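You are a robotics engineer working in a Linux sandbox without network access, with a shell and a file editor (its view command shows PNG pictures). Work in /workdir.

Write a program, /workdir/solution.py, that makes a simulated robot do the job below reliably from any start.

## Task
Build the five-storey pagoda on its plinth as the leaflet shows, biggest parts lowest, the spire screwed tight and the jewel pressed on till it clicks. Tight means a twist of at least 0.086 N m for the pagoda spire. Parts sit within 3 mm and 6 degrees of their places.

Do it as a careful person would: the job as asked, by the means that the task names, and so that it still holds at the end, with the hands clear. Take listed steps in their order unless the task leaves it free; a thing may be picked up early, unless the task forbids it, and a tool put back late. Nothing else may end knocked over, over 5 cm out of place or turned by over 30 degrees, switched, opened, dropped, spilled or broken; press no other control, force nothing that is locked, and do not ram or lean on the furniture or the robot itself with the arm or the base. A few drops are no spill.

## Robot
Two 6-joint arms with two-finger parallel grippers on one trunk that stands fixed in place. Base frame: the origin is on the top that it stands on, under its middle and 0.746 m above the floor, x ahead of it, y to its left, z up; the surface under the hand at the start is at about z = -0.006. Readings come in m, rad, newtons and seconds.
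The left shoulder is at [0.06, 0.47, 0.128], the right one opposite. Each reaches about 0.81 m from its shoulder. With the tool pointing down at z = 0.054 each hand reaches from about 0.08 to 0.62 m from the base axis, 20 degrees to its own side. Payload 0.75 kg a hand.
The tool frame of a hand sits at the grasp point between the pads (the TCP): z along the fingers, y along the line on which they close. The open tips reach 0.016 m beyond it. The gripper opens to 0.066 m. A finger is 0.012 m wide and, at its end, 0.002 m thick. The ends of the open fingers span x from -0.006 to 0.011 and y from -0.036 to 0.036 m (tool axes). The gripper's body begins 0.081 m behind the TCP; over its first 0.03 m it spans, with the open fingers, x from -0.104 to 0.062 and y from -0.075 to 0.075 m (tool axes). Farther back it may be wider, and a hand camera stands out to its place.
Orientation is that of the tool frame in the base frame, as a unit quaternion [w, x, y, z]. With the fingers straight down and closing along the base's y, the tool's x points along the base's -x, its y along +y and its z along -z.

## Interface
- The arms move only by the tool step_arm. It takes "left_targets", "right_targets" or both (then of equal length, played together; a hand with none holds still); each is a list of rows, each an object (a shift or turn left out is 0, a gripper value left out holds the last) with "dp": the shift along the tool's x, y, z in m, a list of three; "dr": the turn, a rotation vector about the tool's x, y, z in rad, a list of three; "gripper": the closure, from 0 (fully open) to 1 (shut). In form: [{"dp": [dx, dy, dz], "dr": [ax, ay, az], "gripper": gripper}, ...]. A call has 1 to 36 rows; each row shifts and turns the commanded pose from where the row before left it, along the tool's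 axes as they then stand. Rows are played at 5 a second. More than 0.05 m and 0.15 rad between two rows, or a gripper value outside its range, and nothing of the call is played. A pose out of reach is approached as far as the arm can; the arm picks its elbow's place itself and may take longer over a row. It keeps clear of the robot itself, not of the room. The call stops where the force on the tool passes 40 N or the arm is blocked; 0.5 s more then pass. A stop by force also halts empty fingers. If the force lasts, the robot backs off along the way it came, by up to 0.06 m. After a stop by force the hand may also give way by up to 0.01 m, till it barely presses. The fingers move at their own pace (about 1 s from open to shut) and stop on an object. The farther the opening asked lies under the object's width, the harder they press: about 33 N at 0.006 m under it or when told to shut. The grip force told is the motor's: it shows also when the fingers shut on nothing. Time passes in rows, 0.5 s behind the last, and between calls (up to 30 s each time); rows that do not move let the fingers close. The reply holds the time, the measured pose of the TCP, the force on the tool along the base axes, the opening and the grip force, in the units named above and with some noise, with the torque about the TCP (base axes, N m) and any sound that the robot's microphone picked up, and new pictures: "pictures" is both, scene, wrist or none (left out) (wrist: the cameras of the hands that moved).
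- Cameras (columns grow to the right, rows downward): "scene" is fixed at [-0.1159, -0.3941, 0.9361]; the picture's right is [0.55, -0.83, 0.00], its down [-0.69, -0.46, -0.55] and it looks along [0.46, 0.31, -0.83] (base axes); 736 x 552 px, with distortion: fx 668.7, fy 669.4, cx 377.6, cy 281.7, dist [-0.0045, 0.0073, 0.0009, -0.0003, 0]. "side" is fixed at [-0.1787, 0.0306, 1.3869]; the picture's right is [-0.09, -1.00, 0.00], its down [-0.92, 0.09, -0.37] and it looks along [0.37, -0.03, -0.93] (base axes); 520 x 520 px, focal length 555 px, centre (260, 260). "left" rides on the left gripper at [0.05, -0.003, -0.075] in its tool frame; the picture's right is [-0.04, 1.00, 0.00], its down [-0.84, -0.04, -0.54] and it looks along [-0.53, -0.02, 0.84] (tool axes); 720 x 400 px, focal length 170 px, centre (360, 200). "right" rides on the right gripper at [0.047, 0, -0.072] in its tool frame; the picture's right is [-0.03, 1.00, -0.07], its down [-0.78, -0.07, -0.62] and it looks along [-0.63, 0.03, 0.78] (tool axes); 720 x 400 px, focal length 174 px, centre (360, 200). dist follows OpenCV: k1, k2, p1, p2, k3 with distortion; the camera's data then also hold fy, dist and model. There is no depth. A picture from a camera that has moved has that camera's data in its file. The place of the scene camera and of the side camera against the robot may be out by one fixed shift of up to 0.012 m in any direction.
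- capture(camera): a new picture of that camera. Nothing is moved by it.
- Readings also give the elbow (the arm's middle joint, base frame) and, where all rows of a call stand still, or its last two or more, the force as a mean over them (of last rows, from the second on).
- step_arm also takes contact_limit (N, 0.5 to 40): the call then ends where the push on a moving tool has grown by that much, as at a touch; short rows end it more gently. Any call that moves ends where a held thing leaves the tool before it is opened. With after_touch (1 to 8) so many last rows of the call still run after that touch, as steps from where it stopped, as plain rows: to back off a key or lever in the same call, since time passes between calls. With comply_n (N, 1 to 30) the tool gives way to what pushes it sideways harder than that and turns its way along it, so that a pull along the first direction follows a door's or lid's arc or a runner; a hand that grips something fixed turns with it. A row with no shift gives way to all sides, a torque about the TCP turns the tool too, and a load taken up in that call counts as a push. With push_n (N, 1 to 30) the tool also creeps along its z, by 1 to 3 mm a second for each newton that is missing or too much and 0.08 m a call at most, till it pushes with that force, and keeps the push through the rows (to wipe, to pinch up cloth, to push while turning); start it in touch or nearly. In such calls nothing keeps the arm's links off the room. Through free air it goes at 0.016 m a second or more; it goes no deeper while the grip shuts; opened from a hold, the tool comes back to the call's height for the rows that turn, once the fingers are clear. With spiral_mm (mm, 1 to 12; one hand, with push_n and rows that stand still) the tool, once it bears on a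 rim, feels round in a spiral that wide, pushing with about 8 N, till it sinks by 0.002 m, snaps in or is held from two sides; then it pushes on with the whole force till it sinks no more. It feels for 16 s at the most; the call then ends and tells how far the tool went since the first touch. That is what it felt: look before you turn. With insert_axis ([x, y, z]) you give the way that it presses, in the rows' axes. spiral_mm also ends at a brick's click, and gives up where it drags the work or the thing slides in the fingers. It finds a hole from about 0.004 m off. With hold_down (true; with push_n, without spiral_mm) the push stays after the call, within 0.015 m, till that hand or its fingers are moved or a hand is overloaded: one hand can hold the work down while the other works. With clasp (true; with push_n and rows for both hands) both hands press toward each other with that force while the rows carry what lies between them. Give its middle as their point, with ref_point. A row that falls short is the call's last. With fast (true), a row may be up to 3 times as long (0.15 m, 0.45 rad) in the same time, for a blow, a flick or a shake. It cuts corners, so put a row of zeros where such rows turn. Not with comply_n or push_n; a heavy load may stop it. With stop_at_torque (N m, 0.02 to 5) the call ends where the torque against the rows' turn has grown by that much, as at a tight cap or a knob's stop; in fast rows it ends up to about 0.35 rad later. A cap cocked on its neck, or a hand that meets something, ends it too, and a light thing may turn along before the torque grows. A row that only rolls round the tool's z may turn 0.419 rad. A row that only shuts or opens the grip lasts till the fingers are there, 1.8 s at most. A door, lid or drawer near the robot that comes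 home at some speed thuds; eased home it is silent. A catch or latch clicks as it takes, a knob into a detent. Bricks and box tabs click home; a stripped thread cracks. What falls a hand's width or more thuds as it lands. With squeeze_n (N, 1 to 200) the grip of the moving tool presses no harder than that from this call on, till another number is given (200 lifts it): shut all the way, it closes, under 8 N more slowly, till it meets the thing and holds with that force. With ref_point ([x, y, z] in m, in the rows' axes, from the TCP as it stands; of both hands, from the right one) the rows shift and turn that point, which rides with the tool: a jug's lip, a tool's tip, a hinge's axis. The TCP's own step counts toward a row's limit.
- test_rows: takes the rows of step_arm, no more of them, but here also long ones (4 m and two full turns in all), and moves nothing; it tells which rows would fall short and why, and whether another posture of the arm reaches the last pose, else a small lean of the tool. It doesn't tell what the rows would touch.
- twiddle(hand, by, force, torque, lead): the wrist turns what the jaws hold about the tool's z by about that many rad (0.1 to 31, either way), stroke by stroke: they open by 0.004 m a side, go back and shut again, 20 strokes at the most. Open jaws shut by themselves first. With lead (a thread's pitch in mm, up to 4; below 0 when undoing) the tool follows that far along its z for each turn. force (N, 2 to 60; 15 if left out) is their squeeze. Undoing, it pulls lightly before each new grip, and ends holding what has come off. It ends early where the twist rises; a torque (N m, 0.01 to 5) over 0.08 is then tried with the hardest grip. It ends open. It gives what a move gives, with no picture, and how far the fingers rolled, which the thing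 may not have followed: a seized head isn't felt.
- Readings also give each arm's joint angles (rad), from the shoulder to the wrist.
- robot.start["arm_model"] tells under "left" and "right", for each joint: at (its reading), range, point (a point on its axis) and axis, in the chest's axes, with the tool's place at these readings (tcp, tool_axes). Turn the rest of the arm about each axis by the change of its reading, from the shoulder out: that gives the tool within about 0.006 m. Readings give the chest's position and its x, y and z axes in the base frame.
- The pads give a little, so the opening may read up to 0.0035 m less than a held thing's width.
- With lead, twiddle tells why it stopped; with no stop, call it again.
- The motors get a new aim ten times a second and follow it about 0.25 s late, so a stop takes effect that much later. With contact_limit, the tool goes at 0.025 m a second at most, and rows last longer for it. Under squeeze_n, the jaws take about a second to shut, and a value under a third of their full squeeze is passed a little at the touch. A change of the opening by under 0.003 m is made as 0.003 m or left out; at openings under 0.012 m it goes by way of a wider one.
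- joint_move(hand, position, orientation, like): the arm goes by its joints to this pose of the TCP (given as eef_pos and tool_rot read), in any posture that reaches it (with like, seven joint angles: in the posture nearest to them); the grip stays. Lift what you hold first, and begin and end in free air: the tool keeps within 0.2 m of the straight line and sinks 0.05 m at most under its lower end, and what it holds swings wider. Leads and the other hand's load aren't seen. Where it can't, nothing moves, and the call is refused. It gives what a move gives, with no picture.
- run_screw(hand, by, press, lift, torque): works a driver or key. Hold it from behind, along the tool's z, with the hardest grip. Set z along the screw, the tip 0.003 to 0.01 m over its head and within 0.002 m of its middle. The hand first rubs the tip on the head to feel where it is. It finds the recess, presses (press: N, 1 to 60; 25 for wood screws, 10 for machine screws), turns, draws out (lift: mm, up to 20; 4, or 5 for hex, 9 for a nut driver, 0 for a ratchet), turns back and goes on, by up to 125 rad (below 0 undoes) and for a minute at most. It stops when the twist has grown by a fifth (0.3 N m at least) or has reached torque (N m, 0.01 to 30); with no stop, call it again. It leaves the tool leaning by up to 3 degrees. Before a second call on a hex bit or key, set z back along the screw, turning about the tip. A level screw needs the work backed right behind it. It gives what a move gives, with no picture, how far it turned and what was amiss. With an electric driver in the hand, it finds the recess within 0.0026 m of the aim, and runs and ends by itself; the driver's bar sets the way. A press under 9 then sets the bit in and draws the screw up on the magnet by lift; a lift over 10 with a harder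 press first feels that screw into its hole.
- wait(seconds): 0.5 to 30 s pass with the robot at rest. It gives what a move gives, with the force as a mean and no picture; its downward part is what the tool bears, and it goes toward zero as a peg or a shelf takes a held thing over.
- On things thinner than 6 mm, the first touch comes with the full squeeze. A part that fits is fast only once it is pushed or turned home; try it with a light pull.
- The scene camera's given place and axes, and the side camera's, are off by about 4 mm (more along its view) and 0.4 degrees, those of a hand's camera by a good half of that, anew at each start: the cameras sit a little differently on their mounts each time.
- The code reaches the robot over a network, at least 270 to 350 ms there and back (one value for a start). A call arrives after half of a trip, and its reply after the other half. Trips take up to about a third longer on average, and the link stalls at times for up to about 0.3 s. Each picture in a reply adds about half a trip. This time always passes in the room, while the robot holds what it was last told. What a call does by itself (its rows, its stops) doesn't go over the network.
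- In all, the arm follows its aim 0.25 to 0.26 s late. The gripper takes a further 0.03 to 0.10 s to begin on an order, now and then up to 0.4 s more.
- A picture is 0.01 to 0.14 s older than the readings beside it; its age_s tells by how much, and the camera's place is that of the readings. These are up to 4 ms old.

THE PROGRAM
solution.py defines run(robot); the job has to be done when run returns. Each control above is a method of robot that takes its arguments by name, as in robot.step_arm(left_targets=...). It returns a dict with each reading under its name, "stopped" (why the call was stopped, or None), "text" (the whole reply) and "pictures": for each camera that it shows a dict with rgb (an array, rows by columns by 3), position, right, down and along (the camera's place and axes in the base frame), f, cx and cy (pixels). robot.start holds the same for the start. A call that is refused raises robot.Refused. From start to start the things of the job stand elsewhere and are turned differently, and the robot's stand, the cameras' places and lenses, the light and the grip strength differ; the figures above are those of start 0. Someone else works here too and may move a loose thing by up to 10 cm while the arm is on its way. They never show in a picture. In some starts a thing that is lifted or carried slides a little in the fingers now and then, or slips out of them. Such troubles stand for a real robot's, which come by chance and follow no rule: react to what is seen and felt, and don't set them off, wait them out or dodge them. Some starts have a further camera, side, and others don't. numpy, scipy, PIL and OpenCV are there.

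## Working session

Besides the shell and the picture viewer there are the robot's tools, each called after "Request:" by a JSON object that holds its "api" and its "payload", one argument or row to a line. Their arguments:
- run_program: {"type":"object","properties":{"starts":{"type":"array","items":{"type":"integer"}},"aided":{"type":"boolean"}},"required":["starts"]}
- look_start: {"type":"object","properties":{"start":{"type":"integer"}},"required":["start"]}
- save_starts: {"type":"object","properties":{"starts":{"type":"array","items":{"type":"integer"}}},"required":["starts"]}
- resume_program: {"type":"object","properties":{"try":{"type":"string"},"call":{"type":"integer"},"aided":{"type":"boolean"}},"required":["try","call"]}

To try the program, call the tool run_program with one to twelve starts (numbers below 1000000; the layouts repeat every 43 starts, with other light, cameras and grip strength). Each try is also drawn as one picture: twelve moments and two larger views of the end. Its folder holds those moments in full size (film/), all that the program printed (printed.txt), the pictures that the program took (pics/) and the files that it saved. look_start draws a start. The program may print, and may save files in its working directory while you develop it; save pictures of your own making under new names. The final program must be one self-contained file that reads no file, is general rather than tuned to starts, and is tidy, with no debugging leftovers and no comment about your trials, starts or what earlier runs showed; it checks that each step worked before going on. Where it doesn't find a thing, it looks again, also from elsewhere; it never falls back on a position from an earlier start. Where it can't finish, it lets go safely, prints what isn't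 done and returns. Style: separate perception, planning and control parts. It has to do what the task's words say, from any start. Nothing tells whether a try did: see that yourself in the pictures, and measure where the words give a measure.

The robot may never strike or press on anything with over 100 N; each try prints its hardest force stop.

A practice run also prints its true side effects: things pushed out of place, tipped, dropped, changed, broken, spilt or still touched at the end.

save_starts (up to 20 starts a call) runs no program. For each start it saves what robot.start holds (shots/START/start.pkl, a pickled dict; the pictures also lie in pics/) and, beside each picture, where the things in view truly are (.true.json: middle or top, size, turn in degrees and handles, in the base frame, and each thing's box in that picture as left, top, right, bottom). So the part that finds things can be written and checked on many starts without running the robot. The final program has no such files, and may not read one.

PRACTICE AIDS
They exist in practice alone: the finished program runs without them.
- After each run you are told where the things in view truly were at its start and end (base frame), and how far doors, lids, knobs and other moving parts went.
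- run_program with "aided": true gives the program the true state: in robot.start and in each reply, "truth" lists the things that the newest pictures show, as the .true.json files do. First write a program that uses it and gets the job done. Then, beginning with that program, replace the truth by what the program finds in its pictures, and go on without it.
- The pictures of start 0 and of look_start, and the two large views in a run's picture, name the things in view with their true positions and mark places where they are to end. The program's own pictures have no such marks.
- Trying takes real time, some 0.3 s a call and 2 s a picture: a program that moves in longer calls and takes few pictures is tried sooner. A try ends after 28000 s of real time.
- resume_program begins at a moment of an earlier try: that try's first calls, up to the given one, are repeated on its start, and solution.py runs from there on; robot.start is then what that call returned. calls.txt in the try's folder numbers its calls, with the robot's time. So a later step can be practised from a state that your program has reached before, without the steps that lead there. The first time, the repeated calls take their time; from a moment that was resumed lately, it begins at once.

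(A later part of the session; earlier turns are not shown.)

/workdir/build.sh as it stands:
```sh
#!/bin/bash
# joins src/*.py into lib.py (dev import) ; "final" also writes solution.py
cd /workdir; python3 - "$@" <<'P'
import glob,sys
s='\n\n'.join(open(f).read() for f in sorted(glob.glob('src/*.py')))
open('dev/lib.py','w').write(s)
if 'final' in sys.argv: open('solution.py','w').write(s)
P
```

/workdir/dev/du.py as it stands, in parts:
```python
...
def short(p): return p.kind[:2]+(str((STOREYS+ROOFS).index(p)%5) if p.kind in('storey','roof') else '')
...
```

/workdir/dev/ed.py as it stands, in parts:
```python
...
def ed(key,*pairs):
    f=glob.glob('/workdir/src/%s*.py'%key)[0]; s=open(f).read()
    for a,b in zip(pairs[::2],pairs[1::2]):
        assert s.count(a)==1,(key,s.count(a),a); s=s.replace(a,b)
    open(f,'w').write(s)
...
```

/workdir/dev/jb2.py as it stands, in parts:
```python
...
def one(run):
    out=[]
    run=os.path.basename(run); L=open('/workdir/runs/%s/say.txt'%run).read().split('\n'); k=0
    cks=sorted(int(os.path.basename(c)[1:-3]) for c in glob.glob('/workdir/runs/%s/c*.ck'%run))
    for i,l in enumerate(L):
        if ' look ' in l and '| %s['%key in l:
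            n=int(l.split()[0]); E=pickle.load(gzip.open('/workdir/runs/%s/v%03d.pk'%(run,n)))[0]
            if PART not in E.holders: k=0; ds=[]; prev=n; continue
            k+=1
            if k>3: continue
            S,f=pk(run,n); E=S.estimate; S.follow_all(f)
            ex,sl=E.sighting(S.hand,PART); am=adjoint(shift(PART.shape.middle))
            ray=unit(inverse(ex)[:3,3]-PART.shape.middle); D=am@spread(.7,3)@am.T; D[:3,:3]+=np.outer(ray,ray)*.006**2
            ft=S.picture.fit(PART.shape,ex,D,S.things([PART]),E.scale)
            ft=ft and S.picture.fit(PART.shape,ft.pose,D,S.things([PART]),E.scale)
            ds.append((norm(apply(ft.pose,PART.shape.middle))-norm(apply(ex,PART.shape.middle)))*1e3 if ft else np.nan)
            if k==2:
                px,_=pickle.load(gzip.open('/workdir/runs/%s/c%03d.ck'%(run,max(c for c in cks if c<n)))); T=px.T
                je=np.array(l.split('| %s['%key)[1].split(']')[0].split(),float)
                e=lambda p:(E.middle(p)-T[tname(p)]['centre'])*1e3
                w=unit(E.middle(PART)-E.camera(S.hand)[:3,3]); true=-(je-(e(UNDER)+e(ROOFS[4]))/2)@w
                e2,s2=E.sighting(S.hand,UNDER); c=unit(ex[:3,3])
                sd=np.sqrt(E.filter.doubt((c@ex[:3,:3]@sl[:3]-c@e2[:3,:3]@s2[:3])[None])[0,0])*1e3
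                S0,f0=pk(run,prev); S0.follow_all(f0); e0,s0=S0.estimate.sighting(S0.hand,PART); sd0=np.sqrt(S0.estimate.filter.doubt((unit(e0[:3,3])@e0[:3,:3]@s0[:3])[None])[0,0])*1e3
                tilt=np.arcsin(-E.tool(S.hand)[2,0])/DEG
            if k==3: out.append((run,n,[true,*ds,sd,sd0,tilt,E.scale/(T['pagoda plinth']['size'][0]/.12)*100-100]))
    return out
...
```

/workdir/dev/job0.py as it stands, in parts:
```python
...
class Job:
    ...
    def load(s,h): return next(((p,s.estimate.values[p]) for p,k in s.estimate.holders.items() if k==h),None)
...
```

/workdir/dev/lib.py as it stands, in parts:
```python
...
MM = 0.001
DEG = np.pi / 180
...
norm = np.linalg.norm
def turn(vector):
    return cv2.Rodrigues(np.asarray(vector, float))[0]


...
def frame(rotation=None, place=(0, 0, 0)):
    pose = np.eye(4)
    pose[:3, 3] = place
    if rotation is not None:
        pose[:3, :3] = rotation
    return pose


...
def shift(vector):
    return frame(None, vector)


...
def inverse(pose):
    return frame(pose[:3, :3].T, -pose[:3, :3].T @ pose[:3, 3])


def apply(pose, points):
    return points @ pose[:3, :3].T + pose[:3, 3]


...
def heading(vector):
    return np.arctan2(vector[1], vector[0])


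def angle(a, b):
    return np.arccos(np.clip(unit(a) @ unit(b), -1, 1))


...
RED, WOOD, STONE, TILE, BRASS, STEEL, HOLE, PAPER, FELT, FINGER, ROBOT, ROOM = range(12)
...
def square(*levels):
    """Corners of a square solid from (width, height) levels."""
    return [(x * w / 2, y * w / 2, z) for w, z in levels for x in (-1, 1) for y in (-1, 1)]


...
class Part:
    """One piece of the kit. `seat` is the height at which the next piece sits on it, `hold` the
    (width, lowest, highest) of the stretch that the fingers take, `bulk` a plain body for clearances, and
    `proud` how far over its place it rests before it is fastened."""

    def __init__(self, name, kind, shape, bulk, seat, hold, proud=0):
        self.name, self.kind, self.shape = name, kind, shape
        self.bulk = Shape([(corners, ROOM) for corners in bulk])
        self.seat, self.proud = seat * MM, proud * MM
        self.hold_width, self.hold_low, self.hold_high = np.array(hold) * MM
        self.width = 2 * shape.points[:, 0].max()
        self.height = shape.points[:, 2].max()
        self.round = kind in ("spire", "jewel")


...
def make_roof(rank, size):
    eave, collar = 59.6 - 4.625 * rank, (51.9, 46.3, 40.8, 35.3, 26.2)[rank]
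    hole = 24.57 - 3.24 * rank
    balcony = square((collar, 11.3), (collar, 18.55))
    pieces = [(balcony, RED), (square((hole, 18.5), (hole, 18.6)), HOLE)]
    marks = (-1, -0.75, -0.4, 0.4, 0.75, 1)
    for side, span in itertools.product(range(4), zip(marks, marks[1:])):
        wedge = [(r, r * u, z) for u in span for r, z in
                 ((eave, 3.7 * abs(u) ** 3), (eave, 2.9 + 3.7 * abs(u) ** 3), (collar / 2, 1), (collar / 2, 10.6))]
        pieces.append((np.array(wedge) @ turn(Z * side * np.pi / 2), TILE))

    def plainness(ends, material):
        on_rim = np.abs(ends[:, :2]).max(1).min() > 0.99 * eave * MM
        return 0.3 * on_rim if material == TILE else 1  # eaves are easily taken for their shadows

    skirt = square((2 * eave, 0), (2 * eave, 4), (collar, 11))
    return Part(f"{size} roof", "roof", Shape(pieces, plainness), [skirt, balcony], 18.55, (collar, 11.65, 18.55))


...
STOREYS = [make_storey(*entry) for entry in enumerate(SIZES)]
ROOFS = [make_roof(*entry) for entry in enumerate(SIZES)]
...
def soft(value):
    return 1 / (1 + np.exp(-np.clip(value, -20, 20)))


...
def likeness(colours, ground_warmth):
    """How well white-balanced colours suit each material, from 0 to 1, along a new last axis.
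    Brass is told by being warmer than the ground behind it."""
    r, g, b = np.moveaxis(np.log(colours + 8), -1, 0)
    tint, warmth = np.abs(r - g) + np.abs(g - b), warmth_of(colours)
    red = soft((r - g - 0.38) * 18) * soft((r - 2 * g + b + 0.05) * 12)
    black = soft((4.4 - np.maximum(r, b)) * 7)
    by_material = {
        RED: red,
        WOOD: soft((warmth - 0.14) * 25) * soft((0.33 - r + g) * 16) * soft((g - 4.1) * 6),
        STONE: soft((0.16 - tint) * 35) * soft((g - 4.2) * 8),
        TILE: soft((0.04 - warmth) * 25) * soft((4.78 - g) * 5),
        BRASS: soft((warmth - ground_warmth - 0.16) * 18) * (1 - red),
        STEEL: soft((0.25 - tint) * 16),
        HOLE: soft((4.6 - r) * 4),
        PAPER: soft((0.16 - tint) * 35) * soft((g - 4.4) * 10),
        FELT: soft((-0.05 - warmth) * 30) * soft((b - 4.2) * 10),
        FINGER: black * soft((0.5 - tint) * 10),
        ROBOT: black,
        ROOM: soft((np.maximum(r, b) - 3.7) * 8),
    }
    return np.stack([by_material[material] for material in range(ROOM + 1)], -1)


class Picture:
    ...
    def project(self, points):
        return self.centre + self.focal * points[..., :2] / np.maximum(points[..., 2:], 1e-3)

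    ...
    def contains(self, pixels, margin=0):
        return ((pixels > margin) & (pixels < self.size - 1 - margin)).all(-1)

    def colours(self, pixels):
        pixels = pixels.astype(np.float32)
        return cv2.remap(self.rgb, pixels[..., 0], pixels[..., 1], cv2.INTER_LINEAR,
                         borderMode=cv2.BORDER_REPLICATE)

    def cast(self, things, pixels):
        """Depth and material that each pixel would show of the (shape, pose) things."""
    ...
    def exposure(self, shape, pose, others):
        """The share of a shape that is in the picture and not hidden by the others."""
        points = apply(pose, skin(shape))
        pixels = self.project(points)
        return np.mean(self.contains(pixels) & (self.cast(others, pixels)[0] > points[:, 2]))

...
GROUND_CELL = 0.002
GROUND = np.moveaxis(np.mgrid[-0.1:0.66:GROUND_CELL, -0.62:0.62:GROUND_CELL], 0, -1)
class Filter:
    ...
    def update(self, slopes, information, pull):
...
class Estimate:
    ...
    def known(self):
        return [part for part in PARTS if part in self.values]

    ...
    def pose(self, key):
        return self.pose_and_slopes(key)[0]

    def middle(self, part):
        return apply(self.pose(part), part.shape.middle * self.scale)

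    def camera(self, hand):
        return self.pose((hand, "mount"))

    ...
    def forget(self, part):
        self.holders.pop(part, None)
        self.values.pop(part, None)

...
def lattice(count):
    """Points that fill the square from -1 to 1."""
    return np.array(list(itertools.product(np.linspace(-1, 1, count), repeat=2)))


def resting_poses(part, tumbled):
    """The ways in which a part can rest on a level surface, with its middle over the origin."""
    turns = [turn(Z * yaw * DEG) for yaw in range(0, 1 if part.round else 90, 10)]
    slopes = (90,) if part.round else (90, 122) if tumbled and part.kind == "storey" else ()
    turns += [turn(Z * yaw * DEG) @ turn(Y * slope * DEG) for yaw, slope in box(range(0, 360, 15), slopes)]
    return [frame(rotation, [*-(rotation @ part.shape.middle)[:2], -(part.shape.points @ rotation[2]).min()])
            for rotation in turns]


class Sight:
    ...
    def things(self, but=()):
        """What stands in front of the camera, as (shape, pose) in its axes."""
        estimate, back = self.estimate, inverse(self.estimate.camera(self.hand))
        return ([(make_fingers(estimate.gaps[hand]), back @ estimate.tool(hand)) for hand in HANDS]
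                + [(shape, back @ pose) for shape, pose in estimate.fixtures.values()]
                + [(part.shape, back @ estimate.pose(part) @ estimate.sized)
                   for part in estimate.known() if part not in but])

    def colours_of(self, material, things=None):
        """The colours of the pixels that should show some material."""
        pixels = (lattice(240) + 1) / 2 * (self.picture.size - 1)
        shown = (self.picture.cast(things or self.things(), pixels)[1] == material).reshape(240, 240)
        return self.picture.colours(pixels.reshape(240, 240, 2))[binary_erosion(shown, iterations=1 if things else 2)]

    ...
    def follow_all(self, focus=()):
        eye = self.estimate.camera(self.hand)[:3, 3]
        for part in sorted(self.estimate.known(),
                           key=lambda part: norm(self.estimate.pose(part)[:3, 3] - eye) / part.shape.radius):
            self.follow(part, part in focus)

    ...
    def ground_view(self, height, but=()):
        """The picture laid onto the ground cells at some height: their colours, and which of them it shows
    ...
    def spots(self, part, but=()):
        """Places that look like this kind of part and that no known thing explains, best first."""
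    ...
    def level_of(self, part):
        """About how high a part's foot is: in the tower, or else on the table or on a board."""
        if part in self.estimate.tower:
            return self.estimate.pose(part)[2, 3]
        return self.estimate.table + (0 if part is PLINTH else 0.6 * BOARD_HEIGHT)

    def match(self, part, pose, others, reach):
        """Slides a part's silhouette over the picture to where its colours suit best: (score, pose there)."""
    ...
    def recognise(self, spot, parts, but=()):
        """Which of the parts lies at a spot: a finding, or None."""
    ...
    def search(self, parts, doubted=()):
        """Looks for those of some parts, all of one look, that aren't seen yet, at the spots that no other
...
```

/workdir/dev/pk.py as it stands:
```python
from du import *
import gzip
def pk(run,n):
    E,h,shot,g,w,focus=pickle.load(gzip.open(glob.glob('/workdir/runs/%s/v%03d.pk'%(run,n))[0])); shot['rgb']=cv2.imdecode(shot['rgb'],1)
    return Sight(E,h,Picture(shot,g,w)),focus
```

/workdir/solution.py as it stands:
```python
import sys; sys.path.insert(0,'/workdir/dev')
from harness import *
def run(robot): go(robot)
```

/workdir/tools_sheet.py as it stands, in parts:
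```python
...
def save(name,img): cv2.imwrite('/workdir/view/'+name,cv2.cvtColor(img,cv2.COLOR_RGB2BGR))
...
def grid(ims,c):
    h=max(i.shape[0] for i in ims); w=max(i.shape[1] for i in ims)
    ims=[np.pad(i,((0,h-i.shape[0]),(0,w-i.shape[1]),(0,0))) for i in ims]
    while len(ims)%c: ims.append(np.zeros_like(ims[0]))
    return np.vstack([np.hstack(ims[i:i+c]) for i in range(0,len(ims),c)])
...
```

```bash
cd /workdir && awk '$1<=130' runs/048_start400/say.txt | grep "look r" | cut -c1-140 | head -24; cd dev && python3 - <<'P'
from pk import *
import glob
ims=[]
for run,ns in (('048_start400',None),('048_start401',(384,388,390,392))):
    if ns is None:
        ns=[int(l.split()[0]) for l in open('/workdir/runs/%s/say.txt'%run) if ' look r' in l and 'UNSEEN' in l][:2]
    for n in ns:
        S,f=pk(run,n); im=np.clip(S.picture.rgb,0,255).astype(np.uint8).copy(); cv2.putText(im,run[9:]+':'+str(n),(4,14),0,.5,(255,255,0)); ims.append(im[:300])
save('s.png',grid(ims,2))
P
```

```text
21 look r  |
23 look r pl:9/8 ro3:9/1 ro0:8/4 |
25 look r ro1:8/8 ro3:8/13 |
27 look r pl:8/13 ro1:8/9 ro3:9/3 ro4:8/2 |
29 look r  |
31 look r pl:8/13 |
33 look r ro2:8/2 pl:8/7 |
35 look r ro2:8/1 sp:7/9 |
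37 look r pl:9/2 ro2:9/2 st2:9/3 st4:8/2 st3:8/1 sp:8/1 |
39 look r ro2:8/3 pl:8/5 st2:8/5 st1:8/3 sp:8/8 st3:9/2 |  UNSEEN
41 look r ro2:7/17 st3:7/7 st4:8/4 st1:7/0 sp:8/1 |  UNSEEN
43 look r ro2:9/0 st2:8/2 st4:8/1 st3:8/0 st1:7/1 |  UNSEEN
45 look r ro2:9/2 st2:9/3 st4:7/1 st3:8/1 sp:8/0 |
47 look r ro2:9/1 pl:8/11 st4:9/1 st3:9/0 sp:7/0 |
49 look r ro2:9/4 pl:7/7 st2:8/7 st3:8/2 |  UNSEEN
51 look r ro2:8/1 pl:8/5 st1:7/1 st2:9/1 st3:8/0 |  UNSEEN
53 look r pl:8/2 ro2:9/1 ro3:9/1 st3:8/4 |
55 look r pl:8/15 ro2:9/1 ro1:9/0 ro3:7/1 st3:9/1 |
57 look r st2:8/24 st4:7/1 st3:6/1 |
59 look r st2:9/9 st4:8/0 st3:7/1 |
61 look r ro2:9/2 st1:8/0 sp:8/1 |
63 look r ro2:9/1 st4:9/2 sp:9/0 st3:8/1 |
65 look r ro3:7/2 st3:8/0 |
67 look r ro1:9/0 ro3:9/0 |
```

View /workdir/view/s.png

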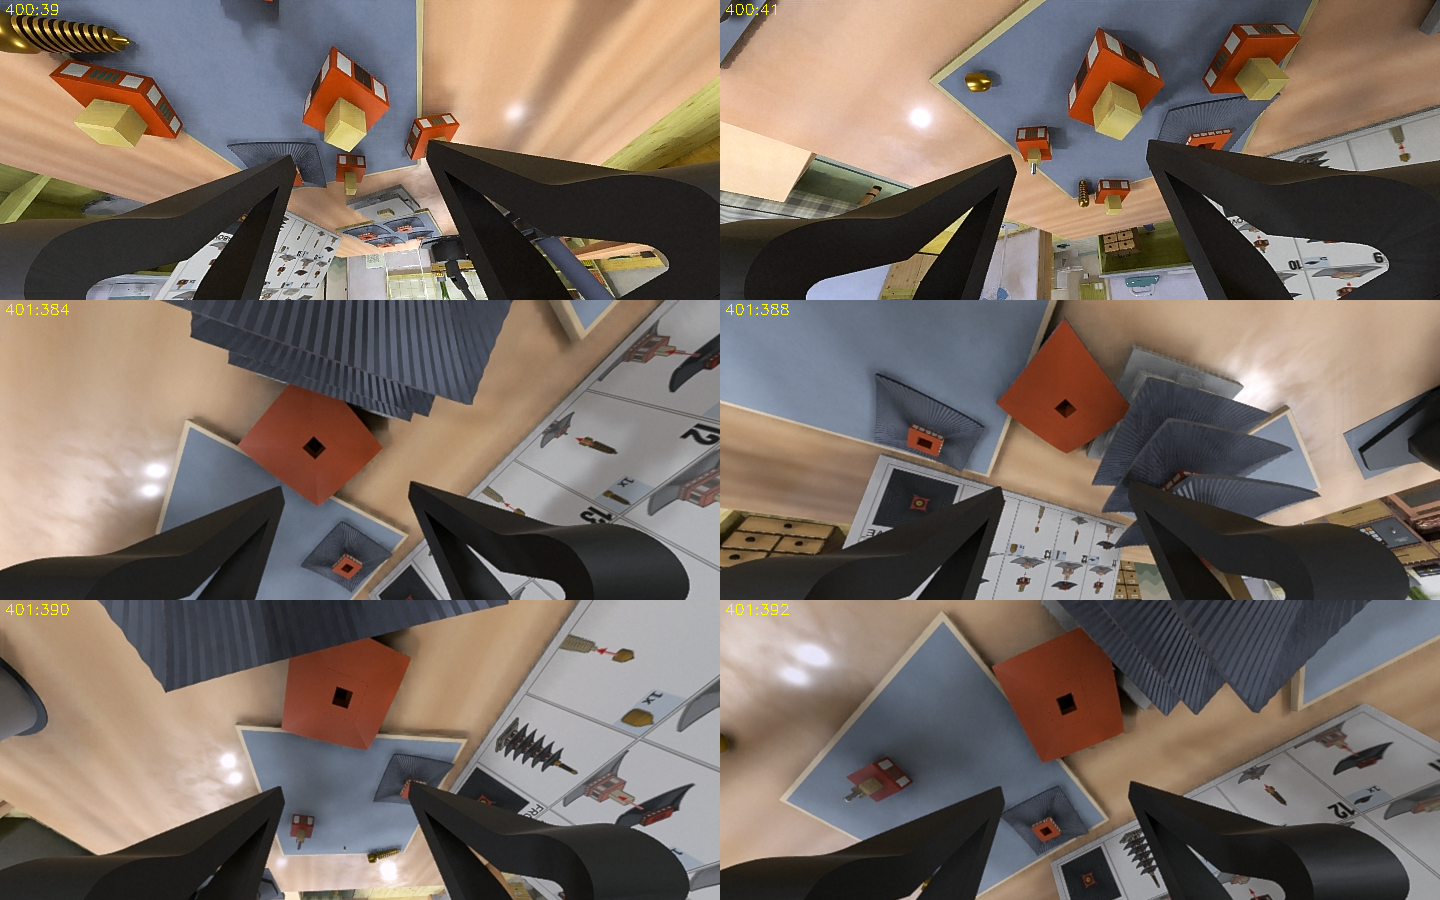

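```bash
cd /workdir/dev && cat dbg.py | head -30; python3 - <<'P'
from pk import *
import lib
for n in (33,35,41,43):
    S,f=pk('048_start400',n); S.follow_all(f); p=STOREYS[0]
    sp=S.spots(p,[p]); print(n,np.round(sp,3).tolist())
    of=S.picture.fit
    def ff(*a,**k):
        r=of(*a,**k); print('   fit',r and (round(r.quality,2),round(r.count),((S.estimate.camera(S.hand)@r.pose)[:3,3]*1000).round(),round(S.estimate.table*1000))); return r
    S.picture.fit=ff
    for s in sp:
        if norm(s[:2]-[.305,-.297])<.03: r=S.recognise(s,[p],[p]); print('  ',r and r.merit)
P
```

```text
from pk import *
run,n=sys.argv[1],int(sys.argv[2]); names=sys.argv[3].split(',')
S,f=pk(run,n); S.follow_all(f); E=S.estimate; parts=[p for p in PARTS if short(p) in names]
print(E.camera(S.hand)[:3,3],E.table,S.picture.table_warmth)
of=S.picture.fit; ims=[]
def fit(shape,start,doubt,others=(),scale=1,rounds=9):
    r=of(shape,start,doubt,others,scale,rounds); p=[p for p in PARTS if p.shape is shape][0]
    if r:
        W=E.camera(S.hand)@r.pose; print('   ',short(p),'q %.2f n %d'%(r.quality,r.count),W[:3,3]*1000,'tilt %.0f head %.0f'%(angle(W[:3,2],Z)/DEG,heading(W[:3,2])/DEG))
        im=shot(S,p,150,r.pose); cv2.putText(im,'%.2f'%r.quality,(2,146),0,.45,(0,255,255)); ims.append(im)
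    return r
S.picture.fit=fit
for sp in S.spots(parts[0],parts)[:int(sys.argv[4]) if len(sys.argv)>4 else 9]:
    print(sp*1000); r=S.recognise(sp,parts,parts); print('  ->',r and short(r[1]))
if ims: save('s.png',grid(ims[:40],8))
33 [[0.346, -0.392, 0.02], [0.326, -0.306, 0.02], [0.318, -0.2, 0.02], [0.34, -0.19, 0.02], [0.468, -0.344, 0.02]]
   None
35 [[0.476, -0.352, 0.019]]
41 [[0.286, -0.312, 0.019]]
   None
43 [[0.282, -0.296, 0.018]]
   None
```

```bash
cd /workdir/dev; python3 - <<'P'
from pk import *
import lib
for n in (33,41,43):
    S,f=pk('048_start400',n); S.follow_all(f); p=STOREYS[0]; E=S.estimate
    print(n,[(short(q),(E.middle(q)*1000).round().tolist()) for q in E.known()])
    print({k:(v[1][:3,3]*1000).round().tolist() for k,v in E.fixtures.items()}, heading(E.fixtures['leaflet'][1][:,0])/DEG)
P
grep leaflet ../runs/048_start400/say.txt | cut -c1-250; grep -h " leaflet" ../runs/04[678]*/say.txt | cut -c1-130
```

```text
33 [('pl', [292.0, -19.0, 10.0]), ('ro0', [316.0, 325.0, 13.0]), ('ro1', [363.0, 168.0, 11.0]), ('st2', [217.0, -227.0, 24.0]), ('ro2', [421.0, -209.0, 14.0]), ('ro3', [246.0, 125.0, 11.0]), ('ro4', [189.0, 269.0, 10.0])]
{'left': [60.0, 470.0, 0.0], 'right': [60.0, -470.0, 0.0], 'mast': [0.0, 0.0, 0.0], 'leaflet': [504.0, 20.0, -5.0]} 10.0
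41 [('pl', [292.0, -20.0, 9.0]), ('ro0', [316.0, 324.0, 12.0]), ('st1', [491.0, -339.0, 29.0]), ('ro1', [363.0, 168.0, 10.0]), ('st2', [218.0, -227.0, 23.0]), ('ro2', [421.0, -208.0, 12.0]), ('st3', [328.0, -193.0, 26.0]), ('ro3', [246.0, 124.0, 10.0]), ('st4', [337.0, -394.0, 28.0]), ('ro4', [190.0, 268.0, 10.0]), ('sp', [474.0, -385.0, 11.0])]
{'left': [60.0, 470.0, 0.0], 'right': [60.0, -470.0, 0.0], 'mast': [0.0, 0.0, 0.0], 'leaflet': [504.0, 20.0, -6.0]} 10.0
43 [('pl', [292.0, -20.0, 9.0]), ('ro0', [316.0, 324.0, 12.0]), ('st1', [491.0, -339.0, 29.0]), ('ro1', [363.0, 168.0, 10.0]), ('st2', [217.0, -227.0, 23.0]), ('ro2', [421.0, -208.0, 12.0]), ('st3', [328.0, -193.0, 26.0]), ('ro3', [246.0, 124.0, 10.0]), ('st4', [337.0, -394.0, 28.0]), ('ro4', [190.0, 268.0, 10.0]), ('sp', [474.0, -385.0, 11.0])]
{'left': [60.0, 470.0, 0.0], 'right': [60.0, -470.0, 0.0], 'mast': [0.0, 0.0, 0.0], 'leaflet': [504.0, 20.0, -6.0]} 10.0
100 leaflet [ 0.6   0.04 -0.01] -80.0 {'name': 'pagoda leaflet', 'centre': [0.59, 0.037, 0.127], 'size': [0.42, 0.193, 0.265], 'yaw': -81.0, 'tilt': 0, 'foot_top_z': [-0.006, 0.26]}
36 leaflet [ 0.59  0.08 -0.  ] -92.0 {'name': 'pagoda leaflet', 'centre': [0.584, 0.062, 0.132], 'size': [0.42, 0.193, 0.265], 'ya
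42 leaflet [ 0.62 -0.04 -0.01] -88.0 {'name': 'pagoda leaflet', 'centre': [0.637, -0.025, 0.129], 'size': [0.42, 0.193, 0.265], 'y
35 leaflet [ 0.61 -0.1   0.  ] -104.0 {'name': 'pagoda leaflet', 'centre': [0.595, -0.106, 0.131], 'size': [0.42, 0.193, 0.265], '
36 leaflet [ 0.61 -0.05 -0.01] -84.0 {'name': 'pagoda leaflet', 'centre': [0.614, -0.046, 0.127], 'size': [0.42, 0.193, 0.265], 'y
35 leaflet [ 0.6   0.01 -0.  ] -96.0 {'name': 'pagoda leaflet', 'centre': [0.603, 0.031, 0.129], 'size': [0.42, 0.193, 0.265], 'ya
36 leaflet [ 0.62  0.04 -0.  ] -80.0 {'name': 'pagoda leaflet', 'centre': [0.618, 0.052, 0.127], 'size': [0.42, 0.193, 0.265], 'ya
36 leaflet [ 0.62 -0.04 -0.01] -100.0 {'name': 'pagoda leaflet', 'centre': [0.624, -0.031, 0.13], 'size': [0.42, 0.193, 0.265], 'y
36 leaflet [ 0.62  0.03 -0.  ] -96.0 {'name': 'pagoda leaflet', 'centre': [0.622, 0.035, 0.128], 'size': [0.42, 0.193, 0.265], 'ya
36 leaflet [ 0.6  0.  -0. ] -100.0 {'name': 'pagoda leaflet', 'centre': [0.602, -0.004, 0.126], 'size': [0.42, 0.193, 0.265], 'yaw
35 leaflet [ 0.59  0.   -0.  ] -88.0 {'name': 'pagoda leaflet', 'centre': [0.599, 0.015, 0.13], 'size': [0.42, 0.193, 0.265], 'yaw
36 leaflet [ 0.6  -0.09  0.  ] -96.0 {'name': 'pagoda leaflet', 'centre': [0.601, -0.097, 0.13], 'size': [0.42, 0.193, 0.265], 'ya
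35 leaflet [ 0.67 -0.09 -0.  ] -84.0 {'name': 'pagoda leaflet', 'centre': [0.661, -0.106, 0.124], 'size': [0.42, 0.193, 0.265], 'y
36 leaflet [ 0.6  -0.09 -0.  ] -96.0 {'name': 'pagoda leaflet', 'centre': [0.601, -0.097, 0.13], 'size': [0.42, 0.193, 0.265], 'ya
35 leaflet [ 0.6 -0.1 -0. ] -104.0 {'name': 'pagoda leaflet', 'centre': [0.595, -0.106, 0.131], 'size': [0.42, 0.193, 0.265], 'yaw
35 leaflet [ 0.59 -0.04 -0.  ] -104.0 {'name': 'pagoda leaflet', 'centre': [0.59, -0.045, 0.128], 'size': [0.42, 0.193, 0.265], 'y
36 leaflet [ 0.62 -0.04 -0.  ] -100.0 {'name': 'pagoda leaflet', 'centre': [0.624, -0.031, 0.13], 'size': [0.42, 0.193, 0.265], 'y
35 leaflet [ 0.57 -0.02  0.  ] -100.0 {'name': 'pagoda leaflet', 'centre': [0.575, -0.031, 0.132], 'size': [0.42, 0.193, 0.265], '
36 leaflet [ 0.54 -0.05 -0.01] -108.0 {'name': 'pagoda leaflet', 'centre': [0.527, -0.061, 0.123], 'size': [0.42, 0.193, 0.265], '
36 leaflet [ 0.6  -0.02 -0.  ] -100.0 {'name': 'pagoda leaflet', 'centre': [0.576, -0.03, 0.126], 'size': [0.42, 0.193, 0.265], 'y
35 leaflet [ 0.6 -0.1  0. ] -104.0 {'name': 'pagoda leaflet', 'centre': [0.595, -0.106, 0.131], 'size': [0.42, 0.193, 0.265], 'yaw
36 leaflet [0.58 0.06 0.  ] -92.0 {'name': 'pagoda leaflet', 'centre': [0.584, 0.062, 0.132], 'size': [0.42, 0.193, 0.265], 'yaw':
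35 leaflet [ 0.62  0.01 -0.  ] -96.0 {'name': 'pagoda leaflet', 'centre': [0.62, -0.005, 0.129], 'size': [0.42, 0.193, 0.265], 'ya
38 leaflet [ 0.61 -0.06  0.  ] -100.0 {'name': 'pagoda leaflet', 'centre': [0.617, -0.05, 0.132], 'size': [0.42, 0.193, 0.265], 'y
69 leaflet [ 0.59  0.07 -0.01] -84.0 {'name': 'pagoda leaflet', 'centre': [0.596, 0.077, 0.128], 'size': [0.42, 0.193, 0.265], 'ya
100 leaflet [ 0.6   0.04 -0.01] -80.0 {'name': 'pagoda leaflet', 'centre': [0.59, 0.037, 0.127], 'size': [0.42, 0.193, 0.265], 'ya
36 leaflet [0.58 0.06 0.  ] -92.0 {'name': 'pagoda leaflet', 'centre': [0.584, 0.062, 0.132], 'size': [0.42, 0.193, 0.265], 'yaw':
42 leaflet [ 0.55  0.04 -0.  ] -76.0 {'name': 'pagoda leaflet', 'centre': [0.552, 0.055, 0.127], 'size': [0.42, 0.193, 0.265], 'ya
35 leaflet [ 0.62  0.01 -0.  ] -96.0 {'name': 'pagoda leaflet', 'centre': [0.62, -0.005, 0.129], 'size': [0.42, 0.193, 0.265], 'ya
36 leaflet [0.6  0.14 0.  ] -80.0 {'name': 'pagoda leaflet', 'centre': [0.596, 0.144, 0.132], 'size': [0.42, 0.193, 0.265], 'yaw':
35 leaflet [ 0.61 -0.06 -0.  ] -100.0 {'name': 'pagoda leaflet', 'centre': [0.619, -0.048, 0.13], 'size': [0.42, 0.193, 0.265], 'y
36 leaflet [0.59 0.02 0.  ] -100.0 {'name': 'pagoda leaflet', 'centre': [0.593, 0.018, 0.126], 'size': [0.42, 0.193, 0.265], 'yaw'
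37 leaflet [ 0.62 -0.04 -0.01] -100.0 {'name': 'pagoda leaflet', 'centre': [0.631, -0.034, 0.125], 'size': [0.42, 0.193, 0.265], '
35 leaflet [ 0.59 -0.04 -0.01] -104.0 {'name': 'pagoda leaflet', 'centre': [0.59, -0.045, 0.128], 'size': [0.42, 0.193, 0.265], 'y
36 leaflet [0.64 0.06 0.  ] -92.0 {'name': 'pagoda leaflet', 'centre': [0.632, 0.045, 0.132], 'size': [0.42, 0.193, 0.265], 'yaw':
47 leaflet [ 0.56 -0.06 -0.01] -100.0 {'name': 'pagoda leaflet', 'centre': [0.574, -0.046, 0.123], 'size': [0.42, 0.193, 0.265], '
36 leaflet [ 0.62 -0.   -0.01] -104.0 {'name': 'pagoda leaflet', 'centre': [0.626, 0.002, 0.124], 'size': [0.42, 0.193, 0.265], 'y
```

```bash
cd /workdir/dev && python3 - <<'P'
from pk import *
import lib
S2,f=pk('048_start400',179); S2.follow_all(f); p=STOREYS[0]; T=S2.estimate.pose(p); print(T[:3,3],heading(T[:,0])/DEG)
ims=[]
for n in (33,41,43):
    S,f=pk('048_start400',n); S.follow_all(f); E=S.estimate
    seen=inverse(E.camera(S.hand))@T@E.sized
    for m in RED,WOOD:
        c=S.colours_of(m,[(p.shape,seen)]); print(n,m,len(c),likeness(c,S.picture.table_warmth)[:,m].mean().round(2),np.median(c,0).round())
    print(' match at truth',S.match(p,T,S.things([p])[:2],0.004)[0], 'exp',S.picture.exposure(p.bulk,inverse(E.camera(S.hand))@T,S.things([p])))
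    spot=min(S.spots(p,[p]),key=lambda s:norm(s[:2]-T[:2,3])); print(' spot off',(spot[:2]-T[:2,3])*1000)
    ms=sorted((S.match(p,shift([*spot[:2],S.level_of(p)])@q,S.things([p])[:2],0.012) for q in resting_poses(p,True)),key=lambda e:-e[0])[:4]
    print([(round(a),(b[:3,3]*1000).round().tolist(),round(b[2,2],1)) for a,b in ms])
    col,free=S.ground_view(S.level_of(p)+0.02,[p]); im=np.clip(col*(0.4+0.6*free[...,None]),0,255).astype(np.uint8)
    i,j=((T[:2,3]-GROUND[0,0])/GROUND_CELL).astype(int); ims.append(cv2.resize(im[i-40:i+40,j-40:j+40],None,fx=4,fy=4,interpolation=0))
save('s.png',grid(ims,3))
P
```

```text
[ 0.31 -0.3   0.  ] 42.20534373332005
33 0 245 0.39 [135.  54.  18.]
33 1 83 0.89 [180. 168. 103.]
 match at truth 187971.3775725724 exp 0.5466237942122186
 spot off [18.04 -9.62]
[(209539, [328.0, -330.0, 26.0], np.float64(0.0)), (193661, [334.0, -327.0, 26.0], np.float64(0.0)), (142146, [338.0, -318.0, 26.0], np.float64(0.0)), (136701, [321.0, -336.0, 26.0], np.float64(0.0))]
41 0 744 0.16 [149.  57.  10.]
41 1 308 0.96 [172. 152.  89.]
 match at truth 46089.35081585404 exp 1.0
 spot off [-21.96 -15.62]
[(-430777, [298.0, -300.0, -1.0], np.float64(1.0)), (-473512, [298.0, -303.0, -1.0], np.float64(1.0)), (-499903, [298.0, -300.0, -1.0], np.float64(1.0)), (-508852, [298.0, -300.0, -1.0], np.float64(1.0))]
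43 0 484 0.15 [160.  59.  13.]
43 1 218 0.98 [198. 185. 114.]
 match at truth 95490.06533680252 exp 1.0
 spot off [-25.96   0.38]
[(-408448, [270.0, -272.0, 25.0], np.float64(0.0)), (-431315, [267.0, -284.0, 25.0], np.float64(0.0)), (-443812, [266.0, -294.0, 25.0], np.float64(0.0)), (-459674, [270.0, -317.0, 25.0], np.float64(0.0))]
```

View /workdir/view/s.png

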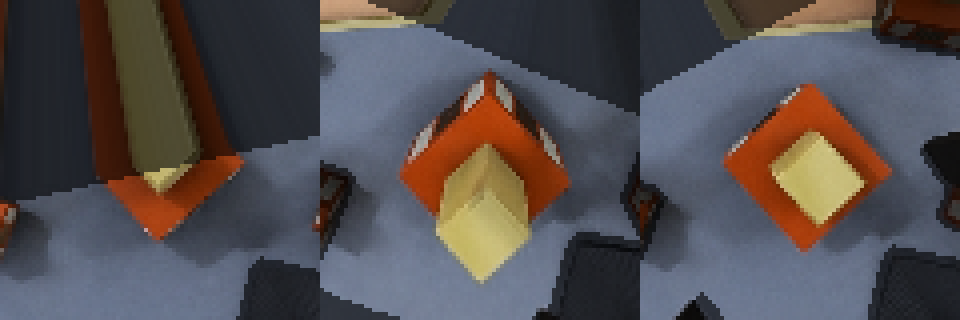

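```bash
cd /workdir/dev && cat > red.py <<'P'
from pk import *
from multiprocessing import Pool
import os
def job(d):
    run=os.path.basename(d); out={}
    L=[l.split() for l in open(d+'/say.txt') if ' look ' in l]
    for l in L[::3]:
        try: S,f=pk(run,int(l[0]))
        except Exception: continue
        E=S.estimate
        for p in E.known():
            if any(w.startswith(short(p)+':') for w in l):
                M=inverse(E.camera(S.hand))@E.pose(p)@E.sized; pic=S.picture
                u=pic.project(apply(M,p.bulk.points)); px=u.min(0)+(lattice(30)+1)/2*np.ptp(u,axis=0)
                d1,m=pic.cast([(p.shape,M)],px); d2=pic.cast(S.things([p]),px)[0]
                for mat in RED,BRASS:
                    ok=binary_erosion(((m==mat)&(d1<d2)&pic.contains(px)).reshape(30,30))
                    if np.ptp(u,axis=0).max()>20: out.setdefault((run,S.hand,mat),[]).append(pic.colours(px.reshape(30,30,2))[ok])
    return {k:np.vstack(v) for k,v in out.items()}
if __name__=='__main__':
    R={}
    for r in Pool(4).map(job,sorted(glob.glob('/workdir/runs/04[678]_*')+glob.glob('/workdir/runs/03[89]_*'))): R.update(r)
    pickle.dump(R,open('/tmp/red.pk','wb'))
P
python3 red.py; python3 - <<'P'
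from pk import *
R=pickle.load(open('/tmp/red.pk','rb'))
def red(c,cap):
    r,g,b=np.log(c+8).T; return soft((r-g-.38)*18)*soft((r-g-np.minimum(g-b,cap)+.05)*12)
for mat in RED,BRASS:
    rows=[(k[0][9:]+k[1][0],*[red(v,c).mean() for c in (9,.8,.7,.6)]) for k,v in R.items() if k[2]==mat and len(v)>300]
    rows.sort(key=lambda r:r[1]-r[3]); print(mat,len(rows),np.mean([r[1:] for r in rows],0))
    for r in rows[:8]: print('  ',r[0],np.round(r[1:],2))
P
```

```text
0 120 [0.75 0.75 0.75 0.76]
   400r [0.31 0.71 0.77 0.8 ]
   74l [0.47 0.64 0.68 0.7 ]
   353l [0.52 0.63 0.67 0.69]
   352r [0.63 0.73 0.75 0.77]
   74r [0.51 0.57 0.61 0.64]
   400l [0.71 0.75 0.77 0.78]
   388l [0.65 0.66 0.68 0.7 ]
   105l [0.82 0.83 0.84 0.84]
4 102 [0.02 0.03 0.04 0.07]
   352l [0.02 0.07 0.15 0.29]
   349l [0.04 0.09 0.16 0.27]
   409l [0.03 0.07 0.13 0.23]
   69l [0.04 0.07 0.12 0.19]
   96l [0.07 0.1  0.14 0.21]
   322l [0.06 0.08 0.13 0.21]
   340l [0.03 0.05 0.1  0.17]
   358l [0.03 0.05 0.08 0.15]
```

```bash
cd /workdir/dev && python3 - <<'P'
from pk import *
R=pickle.load(open('/tmp/red.pk','rb'))
V=[lambda r,g,b:g-b, lambda r,g,b:np.minimum(g-b,.8), lambda r,g,b:np.minimum(g-b,.55+.2*(g-b)), lambda r,g,b:np.minimum(g-b,.45+.3*(g-b)), lambda r,g,b:np.tanh(g-b)]
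def red(c,f):
    r,g,b=np.log(c+8).T; return soft((r-g-.38)*18)*soft((r-g-f(r,g,b)+.05)*12)
for mat in RED,BRASS:
    rows=[(k[0][9:]+k[1][0],*[red(v,c).mean() for c in V]) for k,v in R.items() if k[2]==mat and len(v)>300]
    rows.sort(key=lambda r:r[1]-r[3]); print(mat,len(rows),np.mean([r[1:] for r in rows],0).round(3).tolist())
    for r in rows[:4]: print('  ',r[0],np.round(r[1:],2))
P
```

```text
0 120 [0.7450000047683716, 0.753000020980835, 0.7540000081062317, 0.7549999952316284, 0.7570000290870667]
   400r [0.31 0.71 0.73 0.71 0.71]
   74l [0.47 0.64 0.66 0.66 0.67]
   353l [0.52 0.63 0.65 0.66 0.67]
   352r [0.63 0.73 0.75 0.75 0.75]
4 102 [0.019999999552965164, 0.02800000086426735, 0.03099999949336052, 0.03099999949336052, 0.03400000184774399]
   349l [0.04 0.09 0.11 0.11 0.1 ]
   352l [0.02 0.07 0.07 0.06 0.06]
   409l [0.03 0.07 0.07 0.07 0.07]
   322l [0.06 0.08 0.1  0.1  0.11]
```

```bash
cd /workdir && cp -r src dev/src_048 && cat dev/ed.py && python3 - <<'P'
import sys; sys.path.insert(0,'dev')
from ed import *
ed('20','''    red = soft((r - g - 0.38) * 18) * soft((r - 2 * g + b + 0.05) * 12)
''','''    red = soft((r - g - 0.38) * 18) * soft((r - g - np.minimum(g - b, 0.8) + 0.05) * 12)  # vivid cameras crush blue
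''')
ed('10','''    (width, lowest, highest) of the stretch that the fingers take, `bulk` a plain body for clearances, and
    `proud` how far over its place it rests before it is fastened."""

    def __init__(self, name, kind, shape, bulk, seat, hold, proud=0):''','''    (width, lowest, highest) of the stretch that the fingers take, `bulk` a plain body for clearances,
    `proud` how far over its place it rests before it is fastened, and `hole` the width of a hole through it."""

    def __init__(self, name, kind, shape, bulk, seat, hold, proud=0, hole=0):''',
'self.seat, self.proud = seat * MM, proud * MM','self.seat, self.proud, self.hole = seat * MM, proud * MM, hole * MM',
'''    pieces = [(balcony, RED), (square((hole, 18.5), (hole, 18.6)), HOLE)]
    marks = (-1, -0.75, -0.4, 0.4, 0.75, 1)
    for side, span in itertools.product(range(4), zip(marks, marks[1:])):
''','''    marks, sides = (-1, -0.75, -0.4, 0.4, 0.75, 1), [turn(Z * side * np.pi / 2) for side in range(4)]
    rim = np.array([(eave - 0.3, (eave - 0.3) * u, min(3.7 * abs(u) ** 3 - 0.3, 2.7)) for u in marks[1:]])
    pieces = [(balcony, RED), (np.vstack(rim @ sides), RED),
              *((square((hole, low), (hole, low + 0.1)), HOLE) for low in (-0.12, 18.5))]
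    for side, span in itertools.product(sides, zip(marks, marks[1:])):
''','np.array(wedge) @ turn(Z * side * np.pi / 2)','np.array(wedge) @ side',
'''[skirt, balcony], 18.55, (collar, 11.65, 18.55))''','''[skirt, balcony], 18.55, (collar, 11.65, 18.55),
                hole=hole)''')
ed('35','''    slopes = (90,) if part.round else (90, 122) if tumbled and part.kind == "storey" else ()
''','''    slopes = (90,) if part.round else {"storey": (90, 122), "roof": (180,)}.get(part.kind, ()) if tumbled else ()
''')
P
./build.sh; cd dev; python3 - <<'P'
from pk import *
import time
p=ROOFS[3]
for l in open('/workdir/runs/048_start401/say.txt'):
    if ' look ' in l and 378<int(l.split()[0])<535:
        n=int(l.split()[0]); S,f=pk('048_start401',n); E=S.estimate; E.forget(p); S.follow_all(f)
        T=frame(turn(Z*-105*DEG)@turn(X*np.pi),[.311,.009,.02]); ex=S.picture.exposure(p.bulk,inverse(E.camera(S.hand))@T,S.things([p]))
        d=norm(E.camera(S.hand)[:3,3]-T[:3,3])
        if ex<.5 or d>.4: continue
        sp=[round(norm(s[:2]-T[:2,3])*1000) for s in S.spots(p,[p])]; S.search([p])
        print(n,'exp %.2f d %.2f'%(ex,d),sp,p in S.seen and (np.round(S.seen[p],2),(E.pose(p)[:3,3]*1000).round(),round(angle(E.pose(p)[:3,2],Z)/DEG)))
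P
```

```text
import glob
def ed(key,*pairs):
    f=glob.glob('/workdir/src/%s*.py'%key)[0]; s=open(f).read()
    for a,b in zip(pairs[::2],pairs[1::2]):
        assert s.count(a)==1,(key,s.count(a),a); s=s.replace(a,b)
    open(f,'w').write(s)
def span(key,a,b,new):
    "replace from a up to (not including) b"
    f=glob.glob('/workdir/src/%s*.py'%key)[0]; s=open(f).read(); assert s.count(a)==1,(key,s.count(a),a); i=s.index(a); j=s.index(b,i+1) if b else len(s)
    open(f,'w').write(s[:i]+new+s[j:])
380 exp 0.54 d 0.34 [18] False
384 exp 0.90 d 0.19 [8] (array([1., 0.]), array([312.,   9.,  20.]), 173)
386 exp 0.90 d 0.24 [5] (array([1., 0.]), array([312.,   9.,  22.]), 172)
388 exp 0.95 d 0.20 [9] (array([0.94, 0.  ]), array([311.,   8.,  23.]), 173)
390 exp 0.88 d 0.20 [5] (array([0.97, 0.  ]), array([312.,   9.,  21.]), 173)
392 exp 0.93 d 0.20 [11] (array([0.97, 0.  ]), array([312.,   9.,  20.]), 174)
394 exp 0.76 d 0.25 [12] False
400 exp 0.95 d 0.29 [17] (array([0.97, 0.  ]), array([313.,   8.,  23.]), 174)
406 exp 0.95 d 0.29 [13] (array([0.9, 0. ]), array([312.,   8.,  22.]), 172)
408 exp 0.51 d 0.33 [34] False
466 exp 0.83 d 0.30 [18] (array([0.75, 0.  ]), array([309.,   7.,  24.]), 173)
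468 exp 0.95 d 0.21 [11] (array([0.81, 0.  ]), array([312.,   9.,  21.]), 173)
470 exp 0.91 d 0.20 [9] (array([1., 0.]), array([311.,  10.,  22.]), 174)
472 exp 0.92 d 0.20 [11] (array([0.97, 0.  ]), array([311.,   9.,  25.]), 171)
474 exp 0.61 d 0.28 [23] False
476 exp 0.95 d 0.39 [] False
480 exp 0.95 d 0.21 [14] (array([0.85, 0.  ]), array([312.,   9.,  21.]), 174)
482 exp 0.54 d 0.19 [19] False
484 exp 0.79 d 0.20 [10] False
497 exp 0.71 d 0.27 [51] False
499 exp 0.90 d 0.19 [5] (array([0.98, 0.  ]), array([312.,   9.,  21.]), 173)
```

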